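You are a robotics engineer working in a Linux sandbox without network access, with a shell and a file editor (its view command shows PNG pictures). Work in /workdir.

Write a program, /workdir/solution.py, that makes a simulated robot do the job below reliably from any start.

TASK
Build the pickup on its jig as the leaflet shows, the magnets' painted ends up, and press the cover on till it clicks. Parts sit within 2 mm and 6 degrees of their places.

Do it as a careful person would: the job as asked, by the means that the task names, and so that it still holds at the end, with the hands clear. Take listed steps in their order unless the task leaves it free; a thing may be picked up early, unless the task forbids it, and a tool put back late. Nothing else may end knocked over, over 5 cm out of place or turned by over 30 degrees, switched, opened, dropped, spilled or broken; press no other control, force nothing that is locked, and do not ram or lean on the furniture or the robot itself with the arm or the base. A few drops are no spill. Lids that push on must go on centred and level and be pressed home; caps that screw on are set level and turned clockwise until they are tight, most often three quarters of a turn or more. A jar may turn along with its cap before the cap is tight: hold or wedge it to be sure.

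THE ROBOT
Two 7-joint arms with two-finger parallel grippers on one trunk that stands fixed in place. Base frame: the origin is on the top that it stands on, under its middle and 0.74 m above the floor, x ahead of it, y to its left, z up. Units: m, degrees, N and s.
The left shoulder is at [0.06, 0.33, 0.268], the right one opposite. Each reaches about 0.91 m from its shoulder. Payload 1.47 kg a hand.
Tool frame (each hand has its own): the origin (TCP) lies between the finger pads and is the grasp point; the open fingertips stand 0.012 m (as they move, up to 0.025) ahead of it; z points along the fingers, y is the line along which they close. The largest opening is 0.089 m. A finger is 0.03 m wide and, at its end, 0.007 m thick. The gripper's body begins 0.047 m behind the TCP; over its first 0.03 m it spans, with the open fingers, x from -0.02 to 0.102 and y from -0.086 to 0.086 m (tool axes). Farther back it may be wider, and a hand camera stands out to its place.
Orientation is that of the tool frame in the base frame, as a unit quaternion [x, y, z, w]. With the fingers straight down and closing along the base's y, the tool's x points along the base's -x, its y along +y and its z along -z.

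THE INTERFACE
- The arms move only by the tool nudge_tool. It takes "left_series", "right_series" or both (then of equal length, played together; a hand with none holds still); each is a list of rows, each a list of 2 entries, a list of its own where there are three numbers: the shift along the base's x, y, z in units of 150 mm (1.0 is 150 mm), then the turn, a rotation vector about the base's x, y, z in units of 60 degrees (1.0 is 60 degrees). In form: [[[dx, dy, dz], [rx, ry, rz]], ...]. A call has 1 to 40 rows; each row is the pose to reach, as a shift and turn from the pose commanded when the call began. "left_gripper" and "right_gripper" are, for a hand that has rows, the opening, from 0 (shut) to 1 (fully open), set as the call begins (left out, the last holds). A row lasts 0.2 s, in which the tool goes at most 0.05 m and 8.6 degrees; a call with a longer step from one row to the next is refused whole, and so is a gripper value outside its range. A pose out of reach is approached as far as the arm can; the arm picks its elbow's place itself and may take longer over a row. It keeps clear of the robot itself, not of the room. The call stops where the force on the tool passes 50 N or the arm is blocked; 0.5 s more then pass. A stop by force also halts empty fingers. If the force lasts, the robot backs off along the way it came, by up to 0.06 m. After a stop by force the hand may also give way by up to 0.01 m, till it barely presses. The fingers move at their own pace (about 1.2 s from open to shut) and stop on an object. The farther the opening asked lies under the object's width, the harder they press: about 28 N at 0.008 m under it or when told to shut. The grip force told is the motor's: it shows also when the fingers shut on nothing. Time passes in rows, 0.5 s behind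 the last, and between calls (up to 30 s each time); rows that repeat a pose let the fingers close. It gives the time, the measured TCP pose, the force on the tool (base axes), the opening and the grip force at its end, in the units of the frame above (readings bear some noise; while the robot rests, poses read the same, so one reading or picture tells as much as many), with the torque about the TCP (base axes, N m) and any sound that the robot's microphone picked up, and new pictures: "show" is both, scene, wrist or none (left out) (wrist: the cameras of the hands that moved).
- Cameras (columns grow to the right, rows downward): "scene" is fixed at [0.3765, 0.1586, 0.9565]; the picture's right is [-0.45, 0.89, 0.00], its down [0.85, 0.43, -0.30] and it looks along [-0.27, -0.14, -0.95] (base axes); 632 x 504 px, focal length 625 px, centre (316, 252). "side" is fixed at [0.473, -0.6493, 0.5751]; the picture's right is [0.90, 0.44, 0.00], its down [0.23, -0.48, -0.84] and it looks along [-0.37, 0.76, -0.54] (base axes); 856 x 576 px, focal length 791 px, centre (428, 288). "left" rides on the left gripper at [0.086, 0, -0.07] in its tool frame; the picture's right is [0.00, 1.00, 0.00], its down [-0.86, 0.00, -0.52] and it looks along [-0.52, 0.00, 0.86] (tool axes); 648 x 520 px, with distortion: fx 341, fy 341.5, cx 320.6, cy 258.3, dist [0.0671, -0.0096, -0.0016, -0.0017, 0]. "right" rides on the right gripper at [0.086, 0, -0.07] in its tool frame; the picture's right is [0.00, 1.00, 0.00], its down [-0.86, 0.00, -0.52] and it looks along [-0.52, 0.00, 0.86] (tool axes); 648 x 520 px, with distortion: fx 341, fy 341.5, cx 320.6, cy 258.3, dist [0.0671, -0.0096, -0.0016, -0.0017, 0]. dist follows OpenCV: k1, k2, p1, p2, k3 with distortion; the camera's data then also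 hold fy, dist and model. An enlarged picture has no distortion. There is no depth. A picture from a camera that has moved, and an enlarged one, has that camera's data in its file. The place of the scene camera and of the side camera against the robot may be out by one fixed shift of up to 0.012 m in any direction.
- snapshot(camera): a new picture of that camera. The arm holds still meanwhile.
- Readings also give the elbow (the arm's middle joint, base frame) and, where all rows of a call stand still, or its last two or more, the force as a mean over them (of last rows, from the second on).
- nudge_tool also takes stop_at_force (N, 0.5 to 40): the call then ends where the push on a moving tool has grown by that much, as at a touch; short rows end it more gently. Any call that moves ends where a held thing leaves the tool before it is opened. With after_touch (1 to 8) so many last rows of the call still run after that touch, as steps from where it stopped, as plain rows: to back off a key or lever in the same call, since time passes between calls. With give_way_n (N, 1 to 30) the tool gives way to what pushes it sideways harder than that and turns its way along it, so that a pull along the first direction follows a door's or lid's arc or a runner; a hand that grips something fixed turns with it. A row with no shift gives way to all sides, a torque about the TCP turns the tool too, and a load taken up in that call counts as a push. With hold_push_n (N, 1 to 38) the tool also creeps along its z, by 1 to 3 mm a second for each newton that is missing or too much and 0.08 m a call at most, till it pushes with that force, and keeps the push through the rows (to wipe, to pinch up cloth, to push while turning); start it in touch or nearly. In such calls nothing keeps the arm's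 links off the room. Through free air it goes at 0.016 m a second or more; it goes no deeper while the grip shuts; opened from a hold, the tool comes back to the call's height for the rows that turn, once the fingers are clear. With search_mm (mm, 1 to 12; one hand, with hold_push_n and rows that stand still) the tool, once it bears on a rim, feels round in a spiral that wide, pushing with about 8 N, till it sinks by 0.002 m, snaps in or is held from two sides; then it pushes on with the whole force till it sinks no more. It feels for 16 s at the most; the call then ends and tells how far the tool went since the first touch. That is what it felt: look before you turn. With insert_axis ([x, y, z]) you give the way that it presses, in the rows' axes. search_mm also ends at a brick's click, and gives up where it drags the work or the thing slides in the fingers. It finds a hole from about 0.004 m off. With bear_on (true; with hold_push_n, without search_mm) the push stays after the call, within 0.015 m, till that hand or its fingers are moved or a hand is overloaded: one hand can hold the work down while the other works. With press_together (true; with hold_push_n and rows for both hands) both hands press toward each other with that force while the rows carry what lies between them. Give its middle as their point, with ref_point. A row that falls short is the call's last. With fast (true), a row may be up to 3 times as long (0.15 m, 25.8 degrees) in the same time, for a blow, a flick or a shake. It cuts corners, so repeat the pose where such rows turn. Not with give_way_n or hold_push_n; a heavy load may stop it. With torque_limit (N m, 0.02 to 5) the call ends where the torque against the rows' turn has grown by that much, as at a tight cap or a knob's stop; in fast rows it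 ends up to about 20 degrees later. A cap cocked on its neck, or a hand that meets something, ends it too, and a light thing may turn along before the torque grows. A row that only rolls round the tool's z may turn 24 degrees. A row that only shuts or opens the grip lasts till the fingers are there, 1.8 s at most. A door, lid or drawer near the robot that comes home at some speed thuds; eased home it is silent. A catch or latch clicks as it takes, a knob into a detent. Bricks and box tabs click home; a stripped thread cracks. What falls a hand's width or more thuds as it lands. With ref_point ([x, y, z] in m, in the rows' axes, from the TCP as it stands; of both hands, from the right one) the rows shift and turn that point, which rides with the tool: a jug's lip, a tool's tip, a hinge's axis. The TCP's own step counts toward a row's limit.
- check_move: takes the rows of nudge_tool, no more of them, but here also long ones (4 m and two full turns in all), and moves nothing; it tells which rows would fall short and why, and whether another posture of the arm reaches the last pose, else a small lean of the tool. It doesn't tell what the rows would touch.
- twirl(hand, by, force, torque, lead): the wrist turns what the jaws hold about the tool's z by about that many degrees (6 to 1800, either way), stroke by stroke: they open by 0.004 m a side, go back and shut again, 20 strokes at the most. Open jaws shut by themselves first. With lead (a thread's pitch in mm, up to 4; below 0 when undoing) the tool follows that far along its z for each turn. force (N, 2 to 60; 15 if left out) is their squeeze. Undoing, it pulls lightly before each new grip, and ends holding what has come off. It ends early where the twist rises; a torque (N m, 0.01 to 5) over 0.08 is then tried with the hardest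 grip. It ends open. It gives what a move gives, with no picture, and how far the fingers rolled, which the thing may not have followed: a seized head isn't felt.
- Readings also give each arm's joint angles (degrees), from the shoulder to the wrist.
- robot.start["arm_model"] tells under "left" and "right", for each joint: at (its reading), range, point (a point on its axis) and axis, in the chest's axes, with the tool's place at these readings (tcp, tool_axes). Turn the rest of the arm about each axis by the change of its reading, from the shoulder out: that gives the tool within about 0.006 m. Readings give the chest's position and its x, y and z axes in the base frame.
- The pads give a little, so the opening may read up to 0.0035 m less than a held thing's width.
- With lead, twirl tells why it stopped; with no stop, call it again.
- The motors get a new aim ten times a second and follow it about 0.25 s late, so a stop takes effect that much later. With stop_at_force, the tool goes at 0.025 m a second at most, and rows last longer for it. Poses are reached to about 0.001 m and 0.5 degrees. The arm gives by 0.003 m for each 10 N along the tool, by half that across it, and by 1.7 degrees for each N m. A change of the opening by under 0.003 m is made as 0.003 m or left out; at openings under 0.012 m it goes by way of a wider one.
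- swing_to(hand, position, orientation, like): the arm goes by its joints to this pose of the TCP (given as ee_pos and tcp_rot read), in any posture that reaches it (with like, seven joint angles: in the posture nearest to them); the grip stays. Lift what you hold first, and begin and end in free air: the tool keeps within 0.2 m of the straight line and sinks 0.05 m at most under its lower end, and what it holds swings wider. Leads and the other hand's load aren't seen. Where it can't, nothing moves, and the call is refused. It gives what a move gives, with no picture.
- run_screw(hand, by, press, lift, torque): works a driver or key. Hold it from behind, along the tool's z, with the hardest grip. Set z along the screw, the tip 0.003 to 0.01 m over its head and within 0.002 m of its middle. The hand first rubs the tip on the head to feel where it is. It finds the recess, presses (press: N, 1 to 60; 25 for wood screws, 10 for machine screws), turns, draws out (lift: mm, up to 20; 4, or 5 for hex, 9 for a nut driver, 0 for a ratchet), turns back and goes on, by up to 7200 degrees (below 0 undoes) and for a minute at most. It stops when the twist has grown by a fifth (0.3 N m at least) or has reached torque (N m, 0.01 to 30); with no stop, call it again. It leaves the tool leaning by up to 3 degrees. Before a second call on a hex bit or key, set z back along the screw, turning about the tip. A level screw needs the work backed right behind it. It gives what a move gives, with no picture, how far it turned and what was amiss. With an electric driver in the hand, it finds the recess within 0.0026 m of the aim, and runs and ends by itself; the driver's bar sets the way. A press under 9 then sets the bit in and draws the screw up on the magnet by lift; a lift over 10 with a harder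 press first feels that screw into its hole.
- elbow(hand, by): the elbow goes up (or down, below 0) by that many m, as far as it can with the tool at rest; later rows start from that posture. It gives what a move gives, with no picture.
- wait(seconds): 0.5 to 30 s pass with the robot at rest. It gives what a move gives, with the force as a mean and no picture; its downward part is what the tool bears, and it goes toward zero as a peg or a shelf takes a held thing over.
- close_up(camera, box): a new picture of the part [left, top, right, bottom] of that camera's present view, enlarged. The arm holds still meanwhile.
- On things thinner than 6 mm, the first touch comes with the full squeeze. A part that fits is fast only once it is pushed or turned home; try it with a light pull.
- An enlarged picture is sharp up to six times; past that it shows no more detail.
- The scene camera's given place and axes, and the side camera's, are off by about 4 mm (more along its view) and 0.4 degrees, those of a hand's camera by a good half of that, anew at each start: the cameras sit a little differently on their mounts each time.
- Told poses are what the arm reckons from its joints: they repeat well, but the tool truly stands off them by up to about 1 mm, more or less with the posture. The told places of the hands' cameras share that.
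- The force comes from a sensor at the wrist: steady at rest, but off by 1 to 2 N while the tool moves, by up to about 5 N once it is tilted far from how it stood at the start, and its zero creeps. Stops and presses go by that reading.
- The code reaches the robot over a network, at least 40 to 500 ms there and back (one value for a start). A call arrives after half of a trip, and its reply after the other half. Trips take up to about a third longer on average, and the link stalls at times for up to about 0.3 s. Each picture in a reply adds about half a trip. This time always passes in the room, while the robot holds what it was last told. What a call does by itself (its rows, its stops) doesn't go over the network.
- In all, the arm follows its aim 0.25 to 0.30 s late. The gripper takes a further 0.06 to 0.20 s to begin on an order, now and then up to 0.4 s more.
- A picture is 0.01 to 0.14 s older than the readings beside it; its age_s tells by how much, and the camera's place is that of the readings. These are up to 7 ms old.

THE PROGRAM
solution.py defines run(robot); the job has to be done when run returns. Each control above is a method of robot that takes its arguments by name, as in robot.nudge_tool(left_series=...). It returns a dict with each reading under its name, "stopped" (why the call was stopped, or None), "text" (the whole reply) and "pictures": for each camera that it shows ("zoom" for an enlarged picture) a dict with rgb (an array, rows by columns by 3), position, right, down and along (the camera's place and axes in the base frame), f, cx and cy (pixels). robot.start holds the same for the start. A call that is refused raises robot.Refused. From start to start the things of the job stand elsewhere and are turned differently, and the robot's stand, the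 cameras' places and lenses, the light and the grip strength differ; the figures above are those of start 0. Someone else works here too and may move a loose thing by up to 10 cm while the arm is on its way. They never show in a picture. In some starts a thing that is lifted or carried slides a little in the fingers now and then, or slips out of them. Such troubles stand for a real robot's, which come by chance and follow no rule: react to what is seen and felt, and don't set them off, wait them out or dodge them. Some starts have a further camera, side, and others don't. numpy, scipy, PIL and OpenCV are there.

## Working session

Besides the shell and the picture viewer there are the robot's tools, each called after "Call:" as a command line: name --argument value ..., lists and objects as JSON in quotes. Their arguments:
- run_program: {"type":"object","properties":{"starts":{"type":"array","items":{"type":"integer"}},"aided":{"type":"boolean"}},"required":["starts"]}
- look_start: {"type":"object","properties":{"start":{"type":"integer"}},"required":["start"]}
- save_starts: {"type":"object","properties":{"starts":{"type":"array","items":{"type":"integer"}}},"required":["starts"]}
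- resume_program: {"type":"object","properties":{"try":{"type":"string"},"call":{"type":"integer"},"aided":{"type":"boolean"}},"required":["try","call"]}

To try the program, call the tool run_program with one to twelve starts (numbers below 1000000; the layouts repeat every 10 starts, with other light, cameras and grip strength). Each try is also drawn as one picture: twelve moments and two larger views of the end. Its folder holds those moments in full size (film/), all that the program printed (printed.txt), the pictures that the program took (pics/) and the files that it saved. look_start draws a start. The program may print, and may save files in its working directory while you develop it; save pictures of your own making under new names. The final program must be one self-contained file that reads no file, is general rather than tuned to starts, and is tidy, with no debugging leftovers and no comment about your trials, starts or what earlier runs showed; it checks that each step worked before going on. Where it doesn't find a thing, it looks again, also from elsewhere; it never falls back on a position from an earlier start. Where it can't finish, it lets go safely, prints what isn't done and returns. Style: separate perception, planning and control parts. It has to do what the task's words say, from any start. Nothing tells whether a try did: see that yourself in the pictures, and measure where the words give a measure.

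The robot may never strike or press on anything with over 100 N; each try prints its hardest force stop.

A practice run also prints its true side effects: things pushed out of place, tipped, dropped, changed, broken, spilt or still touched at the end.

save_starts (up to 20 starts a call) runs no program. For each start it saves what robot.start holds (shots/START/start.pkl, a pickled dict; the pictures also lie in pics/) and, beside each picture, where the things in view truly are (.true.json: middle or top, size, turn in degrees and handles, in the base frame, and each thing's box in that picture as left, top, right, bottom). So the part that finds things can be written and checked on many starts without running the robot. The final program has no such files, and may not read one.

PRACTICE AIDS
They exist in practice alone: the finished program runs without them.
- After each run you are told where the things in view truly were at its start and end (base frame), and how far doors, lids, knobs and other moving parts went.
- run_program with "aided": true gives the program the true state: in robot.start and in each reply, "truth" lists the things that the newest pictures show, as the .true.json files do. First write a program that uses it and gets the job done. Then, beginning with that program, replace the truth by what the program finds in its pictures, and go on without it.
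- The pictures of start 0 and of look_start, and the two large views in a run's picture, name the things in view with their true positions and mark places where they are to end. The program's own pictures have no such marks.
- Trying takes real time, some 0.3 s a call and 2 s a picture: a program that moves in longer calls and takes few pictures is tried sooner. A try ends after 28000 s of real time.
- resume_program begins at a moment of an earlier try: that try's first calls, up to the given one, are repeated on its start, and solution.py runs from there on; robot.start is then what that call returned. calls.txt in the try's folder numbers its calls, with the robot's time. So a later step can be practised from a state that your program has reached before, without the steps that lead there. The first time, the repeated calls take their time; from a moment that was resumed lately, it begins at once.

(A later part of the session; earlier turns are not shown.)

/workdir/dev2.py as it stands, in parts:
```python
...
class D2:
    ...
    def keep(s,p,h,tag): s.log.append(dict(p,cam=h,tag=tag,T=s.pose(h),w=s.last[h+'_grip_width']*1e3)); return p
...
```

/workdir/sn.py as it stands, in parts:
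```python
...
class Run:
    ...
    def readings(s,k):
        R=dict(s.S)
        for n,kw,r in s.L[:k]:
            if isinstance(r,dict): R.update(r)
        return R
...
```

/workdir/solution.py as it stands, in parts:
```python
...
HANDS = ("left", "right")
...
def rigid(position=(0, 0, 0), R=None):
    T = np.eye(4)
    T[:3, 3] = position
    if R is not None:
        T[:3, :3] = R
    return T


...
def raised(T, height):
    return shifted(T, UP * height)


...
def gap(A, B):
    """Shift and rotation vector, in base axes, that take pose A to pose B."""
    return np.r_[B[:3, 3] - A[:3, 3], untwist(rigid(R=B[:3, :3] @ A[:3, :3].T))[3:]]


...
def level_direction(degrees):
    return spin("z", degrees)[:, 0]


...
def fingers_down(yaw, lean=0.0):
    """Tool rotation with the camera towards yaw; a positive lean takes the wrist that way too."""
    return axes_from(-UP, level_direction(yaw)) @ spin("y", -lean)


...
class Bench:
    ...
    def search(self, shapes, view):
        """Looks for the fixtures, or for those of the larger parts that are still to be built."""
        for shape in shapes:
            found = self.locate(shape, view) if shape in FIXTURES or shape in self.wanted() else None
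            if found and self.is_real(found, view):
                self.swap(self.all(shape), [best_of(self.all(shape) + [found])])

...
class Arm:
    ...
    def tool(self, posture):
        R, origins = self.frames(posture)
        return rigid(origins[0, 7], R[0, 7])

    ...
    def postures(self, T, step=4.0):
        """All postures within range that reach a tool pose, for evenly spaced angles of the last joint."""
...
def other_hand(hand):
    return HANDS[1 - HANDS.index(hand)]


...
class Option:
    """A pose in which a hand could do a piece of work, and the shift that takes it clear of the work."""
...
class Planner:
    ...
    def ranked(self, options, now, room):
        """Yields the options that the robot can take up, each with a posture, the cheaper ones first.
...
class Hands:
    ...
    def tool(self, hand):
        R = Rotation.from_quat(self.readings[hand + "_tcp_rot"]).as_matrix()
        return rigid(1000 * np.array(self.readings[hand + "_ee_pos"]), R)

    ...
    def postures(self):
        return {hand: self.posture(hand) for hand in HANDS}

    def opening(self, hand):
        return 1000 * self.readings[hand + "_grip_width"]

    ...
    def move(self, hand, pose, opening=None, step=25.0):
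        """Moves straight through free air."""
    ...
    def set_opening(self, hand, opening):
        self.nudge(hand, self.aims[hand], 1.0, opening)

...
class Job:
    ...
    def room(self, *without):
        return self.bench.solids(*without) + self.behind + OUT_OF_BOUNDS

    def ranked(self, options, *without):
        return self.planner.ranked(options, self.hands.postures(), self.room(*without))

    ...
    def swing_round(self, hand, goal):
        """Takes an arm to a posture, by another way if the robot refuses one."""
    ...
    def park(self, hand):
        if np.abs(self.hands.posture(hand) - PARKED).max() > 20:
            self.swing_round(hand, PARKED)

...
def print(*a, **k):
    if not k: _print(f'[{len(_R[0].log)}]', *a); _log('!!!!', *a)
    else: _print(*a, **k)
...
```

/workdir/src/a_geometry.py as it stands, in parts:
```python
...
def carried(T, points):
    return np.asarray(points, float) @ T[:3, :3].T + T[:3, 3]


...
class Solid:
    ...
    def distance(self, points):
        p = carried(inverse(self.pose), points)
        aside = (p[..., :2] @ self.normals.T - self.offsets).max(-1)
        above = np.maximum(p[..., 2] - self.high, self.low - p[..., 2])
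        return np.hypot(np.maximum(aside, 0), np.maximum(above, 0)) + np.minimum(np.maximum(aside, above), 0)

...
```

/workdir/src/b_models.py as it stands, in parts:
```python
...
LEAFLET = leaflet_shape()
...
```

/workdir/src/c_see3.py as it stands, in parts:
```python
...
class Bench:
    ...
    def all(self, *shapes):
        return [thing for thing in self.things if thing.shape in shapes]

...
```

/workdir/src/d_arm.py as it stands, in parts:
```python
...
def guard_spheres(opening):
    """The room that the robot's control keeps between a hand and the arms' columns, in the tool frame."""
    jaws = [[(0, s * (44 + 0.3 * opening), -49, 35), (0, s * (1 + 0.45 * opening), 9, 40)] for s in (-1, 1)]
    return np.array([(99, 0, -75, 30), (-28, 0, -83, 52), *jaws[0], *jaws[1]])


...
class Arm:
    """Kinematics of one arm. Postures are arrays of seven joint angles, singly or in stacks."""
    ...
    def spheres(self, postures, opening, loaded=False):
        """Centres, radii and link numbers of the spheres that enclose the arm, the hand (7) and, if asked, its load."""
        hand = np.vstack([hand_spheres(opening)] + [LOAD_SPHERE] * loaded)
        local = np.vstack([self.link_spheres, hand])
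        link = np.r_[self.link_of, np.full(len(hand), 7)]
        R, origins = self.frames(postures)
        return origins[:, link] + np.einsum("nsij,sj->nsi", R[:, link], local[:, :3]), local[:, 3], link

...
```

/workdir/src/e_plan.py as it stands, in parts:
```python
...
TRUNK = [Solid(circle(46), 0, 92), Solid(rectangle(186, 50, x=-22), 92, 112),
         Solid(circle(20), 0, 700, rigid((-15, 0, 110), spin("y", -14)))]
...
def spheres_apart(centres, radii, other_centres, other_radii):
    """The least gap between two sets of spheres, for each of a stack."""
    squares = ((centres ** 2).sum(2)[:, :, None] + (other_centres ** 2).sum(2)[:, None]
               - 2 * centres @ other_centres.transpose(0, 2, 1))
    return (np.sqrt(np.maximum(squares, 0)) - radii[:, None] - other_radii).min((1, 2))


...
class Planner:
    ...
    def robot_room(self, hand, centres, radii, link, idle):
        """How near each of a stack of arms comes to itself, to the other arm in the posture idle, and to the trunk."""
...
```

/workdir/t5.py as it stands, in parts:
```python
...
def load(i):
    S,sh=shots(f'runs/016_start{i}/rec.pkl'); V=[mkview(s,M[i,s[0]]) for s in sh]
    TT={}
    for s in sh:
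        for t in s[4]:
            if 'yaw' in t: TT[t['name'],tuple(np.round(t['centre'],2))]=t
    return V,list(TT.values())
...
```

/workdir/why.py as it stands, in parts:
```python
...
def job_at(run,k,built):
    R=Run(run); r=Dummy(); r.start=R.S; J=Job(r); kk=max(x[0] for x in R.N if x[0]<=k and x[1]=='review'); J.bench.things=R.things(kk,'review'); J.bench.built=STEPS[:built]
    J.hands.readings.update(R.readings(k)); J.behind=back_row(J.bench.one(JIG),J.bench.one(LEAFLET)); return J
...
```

```bash
cd /workdir && cat > exp13.py <<'E'

import re, pickle
def run(robot):
    J = Job(robot); H = J.hands; out = []; rng = np.random.default_rng(int(abs(robot.start['left_ee_pos'][0])*1e4))
    J.behind = []
    for hand in HANDS:
        t = H.tool(hand); H.move(hand, raised(t, max(380 - t[2, 3], 0)))
    def probe(h, c, ang, z, lean, yaw):
        d = level_direction(ang); R = fingers_down(yaw, lean)
        radii = np.arange(160, 74, -2.5)
        poses = [rigid(np.r_[c, z] + d * r, R) for r in radii]
        first = gap(H.aims[h], raised(poses[0], 30))
        ways = [first * s for s in (0.25, 0.5, 0.75, 1)] + [gap(H.aims[h], p) for p in poses]
        rows = (np.array(ways) / np.repeat([150, 60], 3)).reshape(-1, 2, 3).tolist()
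        t = robot.check_move(**{h + '_series': rows})['text']
        m = re.search(r'\(row (\d+): ([^;]*);', t)
        k = int(m.group(1)) - 5 if m else None
        out.append((h, c, ang, z, lean, yaw, H.opening(h), None if k is None else (radii[k] if k >= 0 else -1), m and m.group(2)))
    def go(h, p, yaw, opening):
        o = next(J.planner.ranked([Option(h, rigid(p, fingers_down(yaw)), 0, (13, 13))], H.postures(), J.room()), None)
        if o is None: return False
        J.park(other_hand(h)); J.swing_round(h, o.posture); H.set_opening(h, opening); return True
    for h, c, angs in (('left', (60, -330), (-10, 30, 70, 110)), ('right', (60, -330), (-35, 10)), ('right', (60, 330), (-20, -70, -110))):
        for ang in angs:
            for yaw0 in (0, 120, 240):
                try:
                    if not go(h, np.r_[c, 190] + level_direction(ang) * 190, yaw0, rng.choice([13, 13, 13, 27, 40])): continue
                except Trouble as e: print(e); continue
                n = 0
                while n < 14:
                    yaw, lean = yaw0 + rng.uniform(-60, 60), rng.choice([0, 15, 27, 40, 50]) * rng.choice([-1, 1])
                    if lean * np.cos(np.radians(yaw - ang)) < -0.3 * abs(lean): continue
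                    probe(h, c, ang + rng.uniform(-20, 20), rng.uniform(20, 170), lean, yaw); n += 1
    pickle.dump(out, open('probe.pkl', 'wb'))
E
cp solution.py /tmp/solution_dev.py; cat src/*.py exp13.py > solution.py
```

```text
(no output)
```

Call:
run_program --starts '[2,4,12,14]' --aided true

```text
start 2: the program ran to its end; ended at 244 s after 418 calls; force stops 0; side effects: none; picture: runs/025_start2/film.png
truly, at the start (base frame, m): copper base plate middle [0.124, 0.197, 0.018], turned -90.0 degrees; wound bobbin middle [0.213, 0.226, 0.017], turned 74.0 degrees; blue-tipped pole magnet middle [0.109, -0.151, 0.01], turned 13.0 degrees; blue-tipped pole magnet middle [0.212, -0.156, 0.01], turned -39.0 degrees; red-tipped pole magnet middle [0.136, -0.121, 0.011], turned -144.0 degrees; red-tipped pole magnet middle [0.206, -0.209, 0.011], turned -61.0 degrees; blue-tipped pole magnet middle [0.177, -0.168, 0.02], turned 90.0 degrees; blue-tipped pole magnet middle [0.14, -0.169, 0.01], turned 1.0 degrees; pickup cover middle [0.299, 0.155, 0.013], turned -163.0 degrees; pickup leaflet middle [0.501, -0.013, 0.133], turned -95.0 degrees; magnet rack middle [0.177, -0.18, 0.009], turned -90.0 degrees; pickup parts board middle [0.187, 0.197, 0.009], turned -90.0 degrees; yellow patch lead middle [0.403, -0.516, 0.003]; blue patch lead middle [0.321, -0.516, 0.003]; pickup jig middle [0.167, 0.03, 0.019], turned -90.0 degrees; red patch lead middle [0.239, -0.517, 0.003]
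truly, at the end (base frame, m): copper base plate middle [0.124, 0.197, 0.018], turned -90.0 degrees; wound bobbin middle [0.213, 0.226, 0.017], turned 74.0 degrees; blue-tipped pole magnet middle [0.109, -0.151, 0.01], turned 13.0 degrees; blue-tipped pole magnet middle [0.212, -0.156, 0.01], turned -39.0 degrees; red-tipped pole magnet middle [0.136, -0.121, 0.011], turned -144.0 degrees; red-tipped pole magnet middle [0.206, -0.209, 0.011], turned -61.0 degrees; blue-tipped pole magnet middle [0.177, -0.168, 0.02], turned 90.0 degrees; blue-tipped pole magnet middle [0.14, -0.169, 0.01], turned 1.0 degrees; pickup cover middle [0.299, 0.155, 0.013], turned -163.0 degrees; pickup parts board middle [0.187, 0.197, 0.009], turned -90.0 degrees; pickup jig middle [0.167, 0.03, 0.019], turned -90.0 degrees; magnet rack middle [0.177, -0.18, 0.009], turned -90.0 degrees

start 4: the program ran to its end; ended at 193 s after 416 calls; force stops 0; side effects: none; picture: runs/025_start4/film.png
truly, at the start (base frame, m): copper base plate middle [0.108, 0.179, 0.018], turned -92.0 degrees; wound bobbin middle [0.172, 0.177, 0.017], turned -92.0 degrees; blue-tipped pole magnet middle [0.082, 0.063, 0.01], turned 96.0 degrees; blue-tipped pole magnet middle [0.177, -0.192, 0.02], turned 90.0 degrees; red-tipped pole magnet middle [0.223, -0.13, 0.011], turned 86.0 degrees; red-tipped pole magnet middle [0.142, -0.16, 0.011], turned -116.0 degrees; blue-tipped pole magnet middle [0.212, -0.185, 0.01], turned 80.0 degrees; blue-tipped pole magnet middle [0.22, -0.225, 0.01], turned -120.0 degrees; pickup cover middle [0.284, 0.126, 0.007], turned -119.0 degrees; pickup leaflet middle [0.483, 0.055, 0.133], turned -94.0 degrees; magnet rack middle [0.177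, -0.18, 0.009], turned -90.0 degrees; pickup parts board middle [0.171, 0.177, 0.009], turned -92.0 degrees; pickup jig middle [0.167, 0.03, 0.019], turned -90.0 degrees; blue patch lead middle [0.321, -0.516, 0.003]
truly, at the end (base frame, m): copper base plate middle [0.108, 0.179, 0.018], turned -92.0 degrees; wound bobbin middle [0.172, 0.177, 0.017], turned -92.0 degrees; blue-tipped pole magnet middle [0.082, 0.063, 0.01], turned 96.0 degrees; blue-tipped pole magnet middle [0.177, -0.192, 0.02], turned 90.0 degrees; red-tipped pole magnet middle [0.223, -0.13, 0.011], turned 86.0 degrees; red-tipped pole magnet middle [0.142, -0.16, 0.011], turned -116.0 degrees; blue-tipped pole magnet middle [0.212, -0.185, 0.01], turned 80.0 degrees; blue-tipped pole magnet middle [0.22, -0.225, 0.01], turned -120.0 degrees; pickup cover middle [0.284, 0.126, 0.007], turned -119.0 degrees; pickup parts board middle [0.171, 0.177, 0.009], turned -92.0 degrees; pickup jig middle [0.167, 0.03, 0.019], turned -90.0 degrees; magnet rack middle [0.177, -0.18, 0.009], turned -90.0 degrees

start 12: the program ran to its end; ended at 250 s after 421 calls; force stops 0; side effects: none; picture: runs/025_start12/film.png
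truly, at the start (base frame, m): copper base plate middle [0.124, 0.197, 0.018], turned -90.0 degrees; wound bobbin middle [0.213, 0.226, 0.017], turned 74.0 degrees; blue-tipped pole magnet middle [0.109, -0.151, 0.01], turned 13.0 degrees; blue-tipped pole magnet middle [0.212, -0.156, 0.01], turned -39.0 degrees; red-tipped pole magnet middle [0.136, -0.121, 0.011], turned -144.0 degrees; red-tipped pole magnet middle [0.206, -0.209, 0.011], turned -61.0 degrees; blue-tipped pole magnet middle [0.177, -0.168, 0.02], turned 90.0 degrees; blue-tipped pole magnet middle [0.14, -0.169, 0.01], turned 1.0 degrees; pickup cover middle [0.299, 0.155, 0.013], turned -163.0 degrees; pickup leaflet middle [0.501, -0.013, 0.133], turned -95.0 degrees; pickup parts board middle [0.187, 0.197, 0.009], turned -90.0 degrees; magnet rack middle [0.177, -0.18, 0.009], turned -90.0 degrees; pickup jig middle [0.167, 0.03, 0.019], turned -90.0 degrees; yellow patch lead middle [0.403, -0.516, 0.003]; blue patch lead middle [0.321, -0.516, 0.003]
truly, at the end (base frame, m): copper base plate middle [0.124, 0.197, 0.018], turned -90.0 degrees; wound bobbin middle [0.213, 0.226, 0.017], turned 74.0 degrees; blue-tipped pole magnet middle [0.109, -0.151, 0.01], turned 13.0 degrees; blue-tipped pole magnet middle [0.212, -0.156, 0.01], turned -39.0 degrees; red-tipped pole magnet middle [0.136, -0.121, 0.011], turned -144.0 degrees; red-tipped pole magnet middle [0.206, -0.209, 0.011], turned -61.0 degrees; blue-tipped pole magnet middle [0.177, -0.168, 0.02], turned 90.0 degrees; blue-tipped pole magnet middle [0.14, -0.169, 0.01], turned 1.0 degrees; pickup cover middle [0.299, 0.155, 0.013], turned -163.0 degrees; pickup parts board middle [0.187, 0.197, 0.009], turned -90.0 degrees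; pickup jig middle [0.167, 0.03, 0.019], turned -90.0 degrees; magnet rack middle [0.177, -0.18, 0.009], turned -90.0 degrees

start 14: the program ran to its end; ended at 295 s after 416 calls; force stops 0; side effects: none; picture: runs/025_start14/film.png
truly, at the start (base frame, m): copper base plate middle [0.108, 0.179, 0.018], turned -92.0 degrees; wound bobbin middle [0.172, 0.177, 0.017], turned -92.0 degrees; blue-tipped pole magnet middle [0.082, 0.063, 0.01], turned 96.0 degrees; blue-tipped pole magnet middle [0.177, -0.192, 0.02], turned 90.0 degrees; red-tipped pole magnet middle [0.223, -0.13, 0.011], turned 86.0 degrees; red-tipped pole magnet middle [0.142, -0.16, 0.011], turned -116.0 degrees; blue-tipped pole magnet middle [0.212, -0.185, 0.01], turned 80.0 degrees; blue-tipped pole magnet middle [0.22, -0.225, 0.01], turned -120.0 degrees; pickup cover middle [0.284, 0.126, 0.007], turned -119.0 degrees; pickup leaflet middle [0.483, 0.055, 0.133], turned -94.0 degrees; magnet rack middle [0.177, -0.18, 0.009], turned -90.0 degrees; pickup parts board middle [0.171, 0.177, 0.009], turned -92.0 degrees; pickup jig middle [0.167, 0.03, 0.019], turned -90.0 degrees; yellow patch lead middle [0.403, -0.516, 0.003]; blue patch lead middle [0.321, -0.516, 0.003]
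truly, at the end (base frame, m): copper base plate middle [0.108, 0.179, 0.018], turned -92.0 degrees; wound bobbin middle [0.172, 0.177, 0.017], turned -92.0 degrees; blue-tipped pole magnet middle [0.082, 0.063, 0.01], turned 96.0 degrees; blue-tipped pole magnet middle [0.177, -0.192, 0.02], turned 90.0 degrees; red-tipped pole magnet middle [0.223, -0.13, 0.011], turned 86.0 degrees; red-tipped pole magnet middle [0.142, -0.16, 0.011], turned -116.0 degrees; blue-tipped pole magnet middle [0.212, -0.185, 0.01], turned 80.0 degrees; blue-tipped pole magnet middle [0.22, -0.225, 0.01], turned -120.0 degrees; pickup cover middle [0.284, 0.126, 0.007], turned -119.0 degrees; pickup parts board middle [0.171, 0.177, 0.009], turned -92.0 degrees; pickup jig middle [0.167, 0.03, 0.019], turned -90.0 degrees; magnet rack middle [0.177, -0.18, 0.009], turned -90.0 degrees
```

```bash
cd /workdir && cat > t45.py <<'E'
exec(open('lib.py').read())
import collections
D=sum((pickle.load(open(f,'rb')) for f in glob.glob('runs/025_*/probe.pkl')),[])
print(collections.Counter((d[8],d[7]==-1,d[1]) for d in D))
D=[d for d in D if d[7] not in (None,-1) and d[8] and ('body' in d[8] or 'other' in d[8] or 'itself' in d[8]) and d[7]<155]
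T=np.array([rigid(np.r_[0,0,z]+level_direction(ang)*(r+1.25),fingers_down(yaw,lean)) for h,c,ang,z,lean,yaw,w,r,why in D]); W=np.array([d[6] for d in D]); A=np.array([d[2] for d in D]); S=np.array([np.sign(d[1][1]) for d in D])
pickle.dump((D,T,W,A,S),open('q5.pkl','wb'))
def err(mirror):
    e=[]
    for t,w,s in zip(T,W,S):
        g=guard_spheres(w); col=Arm.COLUMN*[1,(-s if mirror else 1),1,1]
        e.append(spheres_apart(carried(t,g[None,:,:3]),g[:,3],col[None,:,:3],col[:,3])[0])
    return np.array(e)
for mirror in (1,0):
  e=err(mirror)
  for s in (-1,1):
    print('side',s,'mirror',mirror)
    for z in range(20,170,15): m=(S==s)&(T[:,2,3]>=z)&(T[:,2,3]<z+15); print('  z',z,m.sum(),np.percentile(e[m],[0,10,50,90,100]).round())
    if not mirror: continue
E
python3 t45.py
```

```text
Counter({("the arm would meet the robot's body", np.False_, (60, -330)): 563, ("the arm would meet the robot's body", np.False_, (60, 330)): 256, ('the arm would meet the other arm', np.False_, (60, 330)): 174, ('the arm would meet the other arm', np.False_, (60, -330)): 171, ("the arm would meet the robot's body", True, (60, -330)): 45, ('the arm is stretched', True, (60, 330)): 30, ('the arm would meet the other arm', True, (60, 330)): 22, ('joint 2, 4 at its end (1 is at the shoulder)', np.False_, (60, -330)): 21, ('the arm would meet the other arm', True, (60, -330)): 18, ("the arm would meet the robot's body", True, (60, 330)): 16, ('the arm is stretched', True, (60, -330)): 12, ('joint 7 at its end (1 is at the shoulder)', True, (60, 330)): 6, ('joint 2, 4 at its end (1 is at the shoulder)', True, (60, -330)): 3, ('joint 7 at its end (1 is at the shoulder)', True, (60, -330)): 3, ('joint 7 at its end (1 is at the shoulder)', np.False_, (60, -330)): 2, ('joint 4 at its end (1 is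 at the shoulder)', np.False_, (60, -330)): 2})
side -1 mirror 1
  z 20 67 [-7. -5. -1.  2.  7.]
  z 35 69 [-14.  -5.  -0.   3.   7.]
  z 50 70 [-9. -5. -1.  2.  5.]
  z 65 66 [-12.  -6.  -2.   2.   9.]
  z 80 74 [-16.  -8.  -1.   4.   9.]
  z 95 85 [-15.  -8.  -1.   4.  19.]
  z 110 71 [-16. -12.  -2.   6.  12.]
  z 125 83 [-22. -13.  -3.   2.  11.]
  z 140 61 [-23. -13.  -3.   3.   9.]
  z 155 81 [-20. -11.  -1.   9.  24.]
side 1 mirror 1
  z 20 34 [-6. -5. -3.  2.  5.]
  z 35 54 [-9. -5. -0.  4.  5.]
  z 50 45 [-7. -4.  0.  3.  6.]
  z 65 47 [-9. -5. -2.  5.  7.]
  z 80 37 [-9. -6. -2.  2.  8.]
  z 95 36 [-9. -6. -1.  6.  8.]
  z 110 43 [-7. -5.  1.  6. 12.]
  z 125 42 [-10.  -6.  -0.   5.  12.]
  z 140 44 [-10.  -6.  -0.   9.  14.]
  z 155 41 [-11.  -6.  -1.  11.  18.]
side -1 mirror 0
  z 20 67 [-7. -5. -1.  2.  7.]
  z 35 69 [-14.  -5.  -0.   3.   7.]
  z 50 70 [-9. -5. -1.  2.  5.]
  z 65 66 [-12.  -6.  -2.   2.   9.]
  z 80 74 [-16.  -8.  -1.   4.   9.]
  z 95 85 [-15.  -8.  -1.   4.  19.]
  z 110 71 [-16. -12.  -2.   6.  12.]
  z 125 83 [-22. -13.  -3.   2.  11.]
  z 140 61 [-23. -13.  -3.   3.   9.]
  z 155 81 [-20. -11.  -1.   9.  24.]
side 1 mirror 0
  z 20 34 [-25. -24. -13.  -1.   5.]
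  z 35 54 [-27. -21. -10.   1.   5.]
  z 50 45 [-23. -20. -12.   2.   3.]
  z 65 47 [-25. -23. -12.  -3.   0.]
  z 80 37 [-23. -21. -14.   0.   3.]
  z 95 36 [-24. -19. -11.   2.   5.]
  z 110 43 [-21. -19. -10.  -3.   1.]
  z 125 42 [-20. -18. -12.  -4.   4.]
  z 140 44 [-19. -18. -12.   1.   3.]
  z 155 41 [-19. -17. -13.   0.   8.]
```

```bash
cd /workdir && cat > t46.py <<'E'
exec(open('lib.py').read())
from scipy.optimize import least_squares
D3,T3,W3,A3=pickle.load(open('q3.pkl','rb')); D,T,W,A,S=pickle.load(open('q5.pkl','rb'))
T=np.vstack([T,T3]); W=np.r_[W,W3]; S=np.r_[S,-np.ones(len(W3))]; own=np.array(['body' in d[8] for d in D+D3]); H=np.array([d[0] for d in D+D3])
ex=[(145.3,-386,108.3,27,-31),(149.4,-387.4,100.4,-50,-31),(145.2,-385.1,108.3,27,-31),(148.4,-387.4,100.1,-50,149),(146.6,-389.6,100.3,-50,134)]
ex=[(145.3,-386,108.3,27,-31),(145.2,-385.1,108.3,27,-31),(148.4,-387.4,100.1,-50,149),(146.6,-389.6,100.3,-50,134)]
TX=np.array([rigid((x-60,y+330,z),fingers_down(yaw,lean)) for x,y,z,lean,yaw in ex])
T=np.vstack([T,TX]); W=np.r_[W,np.full(len(TX),12.7)]; S=np.r_[S,-np.ones(len(TX))]; own=np.r_[own,np.ones(len(TX),bool)];H=np.r_[H,['right']*len(TX)]
R=T[:,:3,:3].copy(); P=T[:,:3,3].copy(); R[S>0,1,:]*=-1; P[S>0,1]*=-1
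ang=np.degrees(np.arctan2(P[:,1],P[:,0]))
def model(p,C,K):
    col=p[:4*C].reshape(C,4); h=p[4*C:].reshape(K,5)
    y=h[:,1]+h[:,2]*W[:,None]/2
    base=P[:,None]+h[None,:,0,None]*R[:,None,:,0]+h[None,:,3,None]*R[:,None,:,2]
    c=np.concatenate([base+y[...,None]*R[:,None,:,1],base-y[...,None]*R[:,None,:,1]],1); r=np.r_[h[:,4],h[:,4]]
    d=np.linalg.norm(c[:,:,None]-col[:,:3],axis=3)-col[:,3]-r[:,None]
    return d.min((1,2))
H0=np.array([[99,0,0,-75,30],[-28,0,0,-83,52],[0,44,.6,-49,35],[0,1,.9,9,40]],float)
if __name__=='__main__':
  e=model(np.r_[Arm.COLUMN.ravel(),H0.ravel()],5,4); print('real stops',e[-len(TX):])
  same=(H=='right')==(S<0)
  for nm,mm in (('own column',same),('other column',~same)):
    print(nm)
    for z in range(20,170,30):
      print('  z',z,' '.join('%3d:%-12s'%(a,np.percentile(e[m],[10,50,90]).round().astype(int) if m.sum()>2 else '') for a in range(-60,130,30) for m in [mm&(P[:,2]>=z)&(P[:,2]<z+30)&(ang>=a)&(ang<a+30)]))
E
python3 t46.py
```

```text
real stops [5.22 4.67 3.48 3.71]
own column
  z 20 -60:[-8 -2  3]   -30:[-3  0  3]     0:[-4  0  3]    30:[-6 -1  2]    60:              90:             120:            
  z 50 -60:[-8 -3  1]   -30:[-5 -1  1]     0:[-5 -1  2]    30:[-4 -1  3]    60:              90:             120:            
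  z 80 -60:[-11  -2   4] -30:[-11  -3   2]   0:[-5 -2  2]    30:              60:              90:             120:            
  z 110 -60:[-16 -11  -4] -30:[-11  -4   1]   0:[-13  -5   2]  30:              60:              90:             120:            
  z 140 -60:[-20 -11  -4] -30:[-13  -6   1]   0:[-15  -6   2]  30:              60:              90:             120:            
other column
  z 20 -60:             -30:[-2  1  3]     0:[-3  0  4]    30:[-5  0  2]    60:[-5 -1  4]    90:[-3 -1  3]   120:[-4 -1  3]  
  z 50 -60:             -30:[-3  0  4]     0:[-4  0  3]    30:[-5 -1  2]    60:[-5 -1  2]    90:[-4  0  5]   120:[-4  0  5]  
  z 80 -60:             -30:               0:[-4 -1  4]    30:[-7  0  4]    60:[-8 -1  5]    90:[-6 -1  5]   120:[-4 -1  4]  
  z 110 -60:             -30:               0:[-6 -1  4]    30:[-4  1  5]    60:[-5 -1  6]    90:[-6  0  5]   120:[-4  2 12]  
  z 140 -60:             -30:               0:[-8  2  6]    30:[-7  1  9]    60:[-5 -2  4]    90:[-5 -1 12]   120:[-4  3 13]  
```

```bash
cd /workdir && cat > t47.py <<'E'
exec(open('t46.py').read().split("if __name__")[0])
same=(H=='right')==(S<0); keep=(P[:,2]<125); keep[-4:]=False
Rall,Pall,Wall=R,P,W
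R,P,W=R[keep],P[keep],W[keep]; rng=np.random.default_rng(int(sys.argv[1]))
HH=np.vstack([H0,[[0,20,.5,-20,40],[40,0,0,-90,40]]])
t0=time.time()
for C,K in ((4,4),(5,5),(6,5)):
    best=None
    for _ in range(3):
        p0=np.r_[np.c_[rng.normal(0,6,(C,2))+[0,-7],np.sort(rng.uniform(20,200,C)),np.full(C,52)].ravel(),(HH[:K]+rng.normal(0,1,(K,5))*[4,4,.05,5,2]).ravel()]
        r=least_squares(model,p0,args=(C,K),loss='soft_l1',f_scale=1.5,max_nfev=40,x_scale=np.r_[np.ones(4*C),np.tile([1,1,.03,1,1],K)])
        if best is None or r.cost<best.cost: best=r
    e=model(best.x,C,K); sv=R,P,W; R,P,W=Rall[-4:],Pall[-4:],Wall[-4:]; ex=model(best.x,C,K); R,P,W=sv
    print(C,K,np.percentile(e,[0,2,10,50,90,98,100]).round(1),ex.round(1),best.x[:4*C].reshape(-1,4).round().tolist(),best.x[4*C:].reshape(-1,5).round(1).tolist(),flush=True)
E
(timeout 500 python3 t47.py 1 > o1.txt &  timeout 500 python3 t47.py 2 > o2.txt; wait); cat o1.txt o2.txt
```

```text
4 4 [-12.   -5.9  -3.5   0.    3.6   7.9  19.3] [3.1 2.6 1.8 2. ] [[16.0, 0.0, 65.0, -376.0], [6.0, -4.0, 133.0, -378.0], [-21.0, -6.0, 73.0, -368.0], [-4.0, -2.0, 175.0, -374.0]] [[94.2, -3.1, -0.0, -74.4, 454.8], [-27.7, 3.2, -0.1, -85.9, 472.7], [0.5, 40.0, 0.6, -49.0, 459.9], [-0.3, -2.4, 0.9, 8.6, 465.3]]
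5 5 [-11.1  -5.4  -2.8  -0.    3.1   6.4  21.6] [2.9 2.3 1.6 1.7] [[-23.0, -6.0, 67.0, 114.0], [16.0, -0.0, 64.0, 107.0], [11.0, -4.0, 138.0, 101.0], [-9.0, 2.0, 129.0, 103.0], [-4.0, 2.0, 189.0, 106.0]] [[95.3, 4.8, 0.0, -74.8, -29.4], [0.5, 40.9, 0.6, -47.3, -23.8], [-24.2, -3.6, 0.2, -86.0, -7.3], [-0.5, -2.4, 0.9, 9.6, -18.3], [4.7, 46.7, 0.8, -56.9, -31.9]]
6 5 [-11.2  -5.1  -2.8  -0.    3.    6.6  22. ] [2.8 2.2 1.5 1.6] [[-9.0, -3.0, 60.0, -8.0], [16.0, -0.0, 64.0, 57.0], [-24.0, -5.0, 67.0, 63.0], [-7.0, -5.0, 127.0, 59.0], [11.0, -3.0, 140.0, 51.0], [-4.0, 2.0, 189.0, 56.0]] [[97.1, -5.5, -0.0, -75.6, 19.0], [-32.0, 6.1, -0.1, -88.6, 34.7], [-0.2, 44.1, 0.6, -45.8, 22.6], [-0.5, -2.6, 0.9, 9.5, 31.6], [3.4, 22.8, -0.0, -60.1, 43.4]]
4 4 [-12.1  -6.3  -3.6   0.    3.1   6.4  22.9] [3.1 2.5 1.7 1.9] [[16.0, 0.0, 64.0, 43.0], [-23.0, -5.0, 69.0, 51.0], [-1.0, -6.0, 137.0, 47.0], [-4.0, 2.0, 190.0, 43.0]] [[94.8, 3.8, 0.0, -75.4, 35.0], [-27.3, 3.6, -0.1, -85.7, 53.0], [0.5, 40.6, 0.6, -48.7, 39.8], [-0.3, -2.4, 0.9, 9.2, 45.1]]
5 5 [-11.2  -5.1  -2.8  -0.    3.1   6.7  21.8] [2.7 2.2 1.4 1.5] [[16.0, -0.0, 64.0, 71.0], [-23.0, -6.0, 67.0, 78.0], [-9.0, 2.0, 127.0, 66.0], [11.0, -4.0, 139.0, 65.0], [-4.0, 3.0, 188.0, 70.0]] [[97.2, -5.9, -0.0, -75.1, 4.6], [-28.4, 4.9, -0.1, -86.7, 23.9], [0.0, 42.6, 0.6, -46.8, 10.0], [-0.5, -2.6, 0.9, 9.7, 17.3], [7.9, -2.6, 0.3, -58.3, 39.9]]
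6 5 [-11.   -5.1  -2.6  -0.    2.9   6.3  21.9] [3.4 2.9 1.9 2. ] [[9.0, -4.0, 119.0, 173.0], [16.0, 0.0, 63.0, 178.0], [-24.0, -4.0, 66.0, 184.0], [-9.0, 2.0, 128.0, 173.0], [10.0, -3.0, 146.0, 172.0], [-5.0, 2.0, 190.0, 178.0]] [[99.2, 8.1, 0.0, -74.5, -105.0], [-45.1, 11.3, -0.0, -84.3, -100.5], [-0.2, 43.6, 0.6, -46.2, -98.5], [-0.5, -2.4, 0.9, 10.6, -90.8], [3.2, 27.0, -0.0, -59.1, -80.8]]
```

```bash
cd /workdir && grep -n -B3 -A2 "leant" runs/024_start9/log.txt | sed -E 's/ +/ /g' | cut -c1-260; cat t24.py
```

```text
546-[270 448] sight_assembly [166.3 -69. 0. ] <jig [166.3 -69. 0. ] y-90 t0.0 s0.60/0.83 err[-0.7 1. -1. ] tt0> (0.1s)
547-[270 448] find_held <blue m [166.6 -42.7 59.4] y-30 t0.6 s0.74/0.42 err[ 0.6 -0.8 -0.1] tt1> moved [ 0.9 0.1 0.2 -180. 0.3 1. ] (0.0s)
548-[271 449] nudge l [185. -53.7 76.6] w 5.9 F [-0.2 0.2 0.5] [ 57 69 -5 63 35 133 -159] 
549:[272 450] nudge l [184.5 -53.2 74.5] w 5.9 F [-0.3 0.1 1.3] [ 57 69 -5 64 35 133 -159] the left forearm leant on something, up to 6 N
550:[273 452] nudge l [184.8 -53.5 62.6] w 5.9 F [0.2 0.2 1.9] [ 56 71 -5 62 35 132 -160] stop_at_force=4 the left forearm leant on something, up to 8 N
551-[273 452] insert search=False lift 7.6 (0.0s)
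552-[274 453] nudge l [185.2 -53.1 62.8] w 12.9 F [1.6 2.2 3. ] [ 56 71 -5 62 35 132 -160] 
# planning over all layouts from true poses
exec(open('t5.py').read().split("if __name__")[0])
class Dummy:
    class Refused(Exception): pass
for i in map(int,sys.argv[1:]):
    V,TT=load(i); S,_=shots(f'runs/016_start{i}/rec.pkl'); r=Dummy(); r.start=S; J=Job(r); B=J.bench
    for x in TT:
        shape={v:k for k,v in NAME.items()}.get(x['name']); c=np.array(x['centre'])*1e3
        if shape in FIXTURES: B.things.append(Thing(shape,flat(c[0],c[1],0,x['yaw'])))
        if shape in MAGNETS:
            if x['tilt']>45:
                found=[find_magnet(shape,s,[v],[]) for v in V[1:6] for s in cap_spots(shape,v) if np.linalg.norm(v.at_height(s,3)-c)<14]
                ax=[f for f in found if f.lies][0].pose[:3,2]; B.things.append(Thing(shape,rigid(c-ax*shape.height/2+[0,0,.1],axes_from(ax,-UP))))
            else: B.things.append(Thing(shape,flat(c[0],c[1],10 if c[2]>15 else 0,90)))
    jig=B.one(JIG).pose
    for shape in PARTS:
        B.things.append(best_of(grounded(f,v,B.all(*FIXTURES)) for v in V[1:5] for f in [find_part(shape,v)] if not f.lies and f.pose[0,3]>0))
    lf=[x for x in TT if x['name']==NAME[LEAFLET]][0]; c=np.array(lf['centre'])*1e3; B.things.append(Thing(LEAFLET,flat(c[0],c[1],0,lf['yaw'])@rigid((0,-96,0))))
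    J.behind=back_row(B.one(JIG),B.one(LEAFLET)); out=[]
    for h in HANDS: J.hands.readings[h+'_joint angles']=PARKED
    for step in STEPS:
        t0=time.time(); o=J.plan_pick(step,B.all(step.shape))
        if o is None: out.append(f'NONE {step.name} {[(t.pose[:3,3].round(),t.lies) for t in B.all(step.shape)]}'); B.built.append(step); continue
        B.swap([o.thing],[]); p=next(J.placings(step,o.hand,o.grasp,inverse(o.grasp.tool)),o); B.built.append(step); J.hands.readings[o.hand+'_joint angles']=p.posture
        gs=guard_spheres(o.jaws[1]); ko=J.planner.keep_off(carried(o.tool,gs[None,:,:3]),gs[:,3])[0]
        out.append(f"{step.name[:4]}:{o.hand[0]} c{o.cost:.0f} l{angle_between(o.tool[:3,2],-UP):.0f} g{o.grasp.cost:.0f}"+(f' ko{ko:.0f}' if ko<20 else '')+(f' LYING yaw{heading(p.tool[:3,2]):.0f} {p.posture.round()}' if o.thing.lies else '')+(f' {time.time()-t0:.0f}s' if time.time()-t0>3 else ''))
    print(i,' | '.join(out))
```

```bash
cd /workdir && grep -c "leant" runs/02[0-4]*/log.txt | grep -v ":0"; cat > t48.py <<'E'
exec(open('why.py').read().split("if __name__=='__main__':\n    J=")[0])
J=job_at('024_start9',273,6); R=Run('024_start9'); P=J.planner
for k in (268,269,270,271,272,273,274,275,276):
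    rd=R.readings(k); q=np.array(rd['left_joint angles']); idle=np.array(rd['right_joint angles'])
    c,r,l=P.arms['left'].spheres(q,13.); rr=P.robot_room('left',c,r,l,idle)
    m=l>=2; out=[]
    for nm,sol in [('trunk%d'%i,s) for i,s in enumerate(TRUNK)]+[(t.shape.name,s) for t in J.bench.all(LEAFLET) for s in t.solids]:
        d=sol.distance(c[0])-r; d[~m]=999; out.append(f'{nm} {d.min():.0f} l{l[d.argmin()]} {c[0][d.argmin()].round()}')
    print(k,q.round(),rr.round(),out if k==273 else '', R.L[k-1][2]['text'].count('leant'))
print(idle, rd['left_elbow'])
E
python3 t48.py; ls runs/024_start9/film | head -20
```

```text
runs/021_start7/log.txt:4
runs/024_start9/log.txt:2
268 [  58.   63.   -7.   67.   37.  136. -158.] [[ 46. 194. 100.]]  0
269 [  57.   68.   -5.   64.   36.  134. -159.] [[ 51. 194. 100.]]  0
270 [  57.   68.   -5.   64.   36.  134. -159.] [[ 51. 194. 100.]]  0
271 [  57.   69.   -5.   63.   35.  133. -159.] [[ 53. 193. 100.]]  0
272 [  57.   69.   -5.   64.   35.  133. -159.] [[ 54. 194. 100.]]  1
273 [  56.   71.   -5.   62.   35.  132. -160.] [[ 55. 193. 103.]] ['trunk0 134 l7 [182. -64.  63.]', 'trunk1 103 l7 [182. -64.  63.]', 'trunk2 165 l2 [ 54. 205. 303.]', 'leaflet 6 l5 [ 435. -113.  120.]'] 1
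274 [  56.   71.   -5.   62.   35.  132. -160.] [[ 55. 193. 103.]]  0
275 [  58.   67.   -6.   65.   36.  134. -160.] [[ 52. 193.  99.]]  0
276 [  58.   67.   -6.   65.   36.  134. -160.] [[ 52. 193.  99.]]  0
[ 87.2 -30.6  -0.9  41.    2.9 109.4  -1.2] [0.2209, 0.0881, 0.3329]
00_0s.png
01_31s.png
02_69s.png
03_96s.png
04_122s.png
05_152s.png
06_196s.png
07_246s.png
08_315s.png
09_420s.png
10_520s.png
11_635s.png
```

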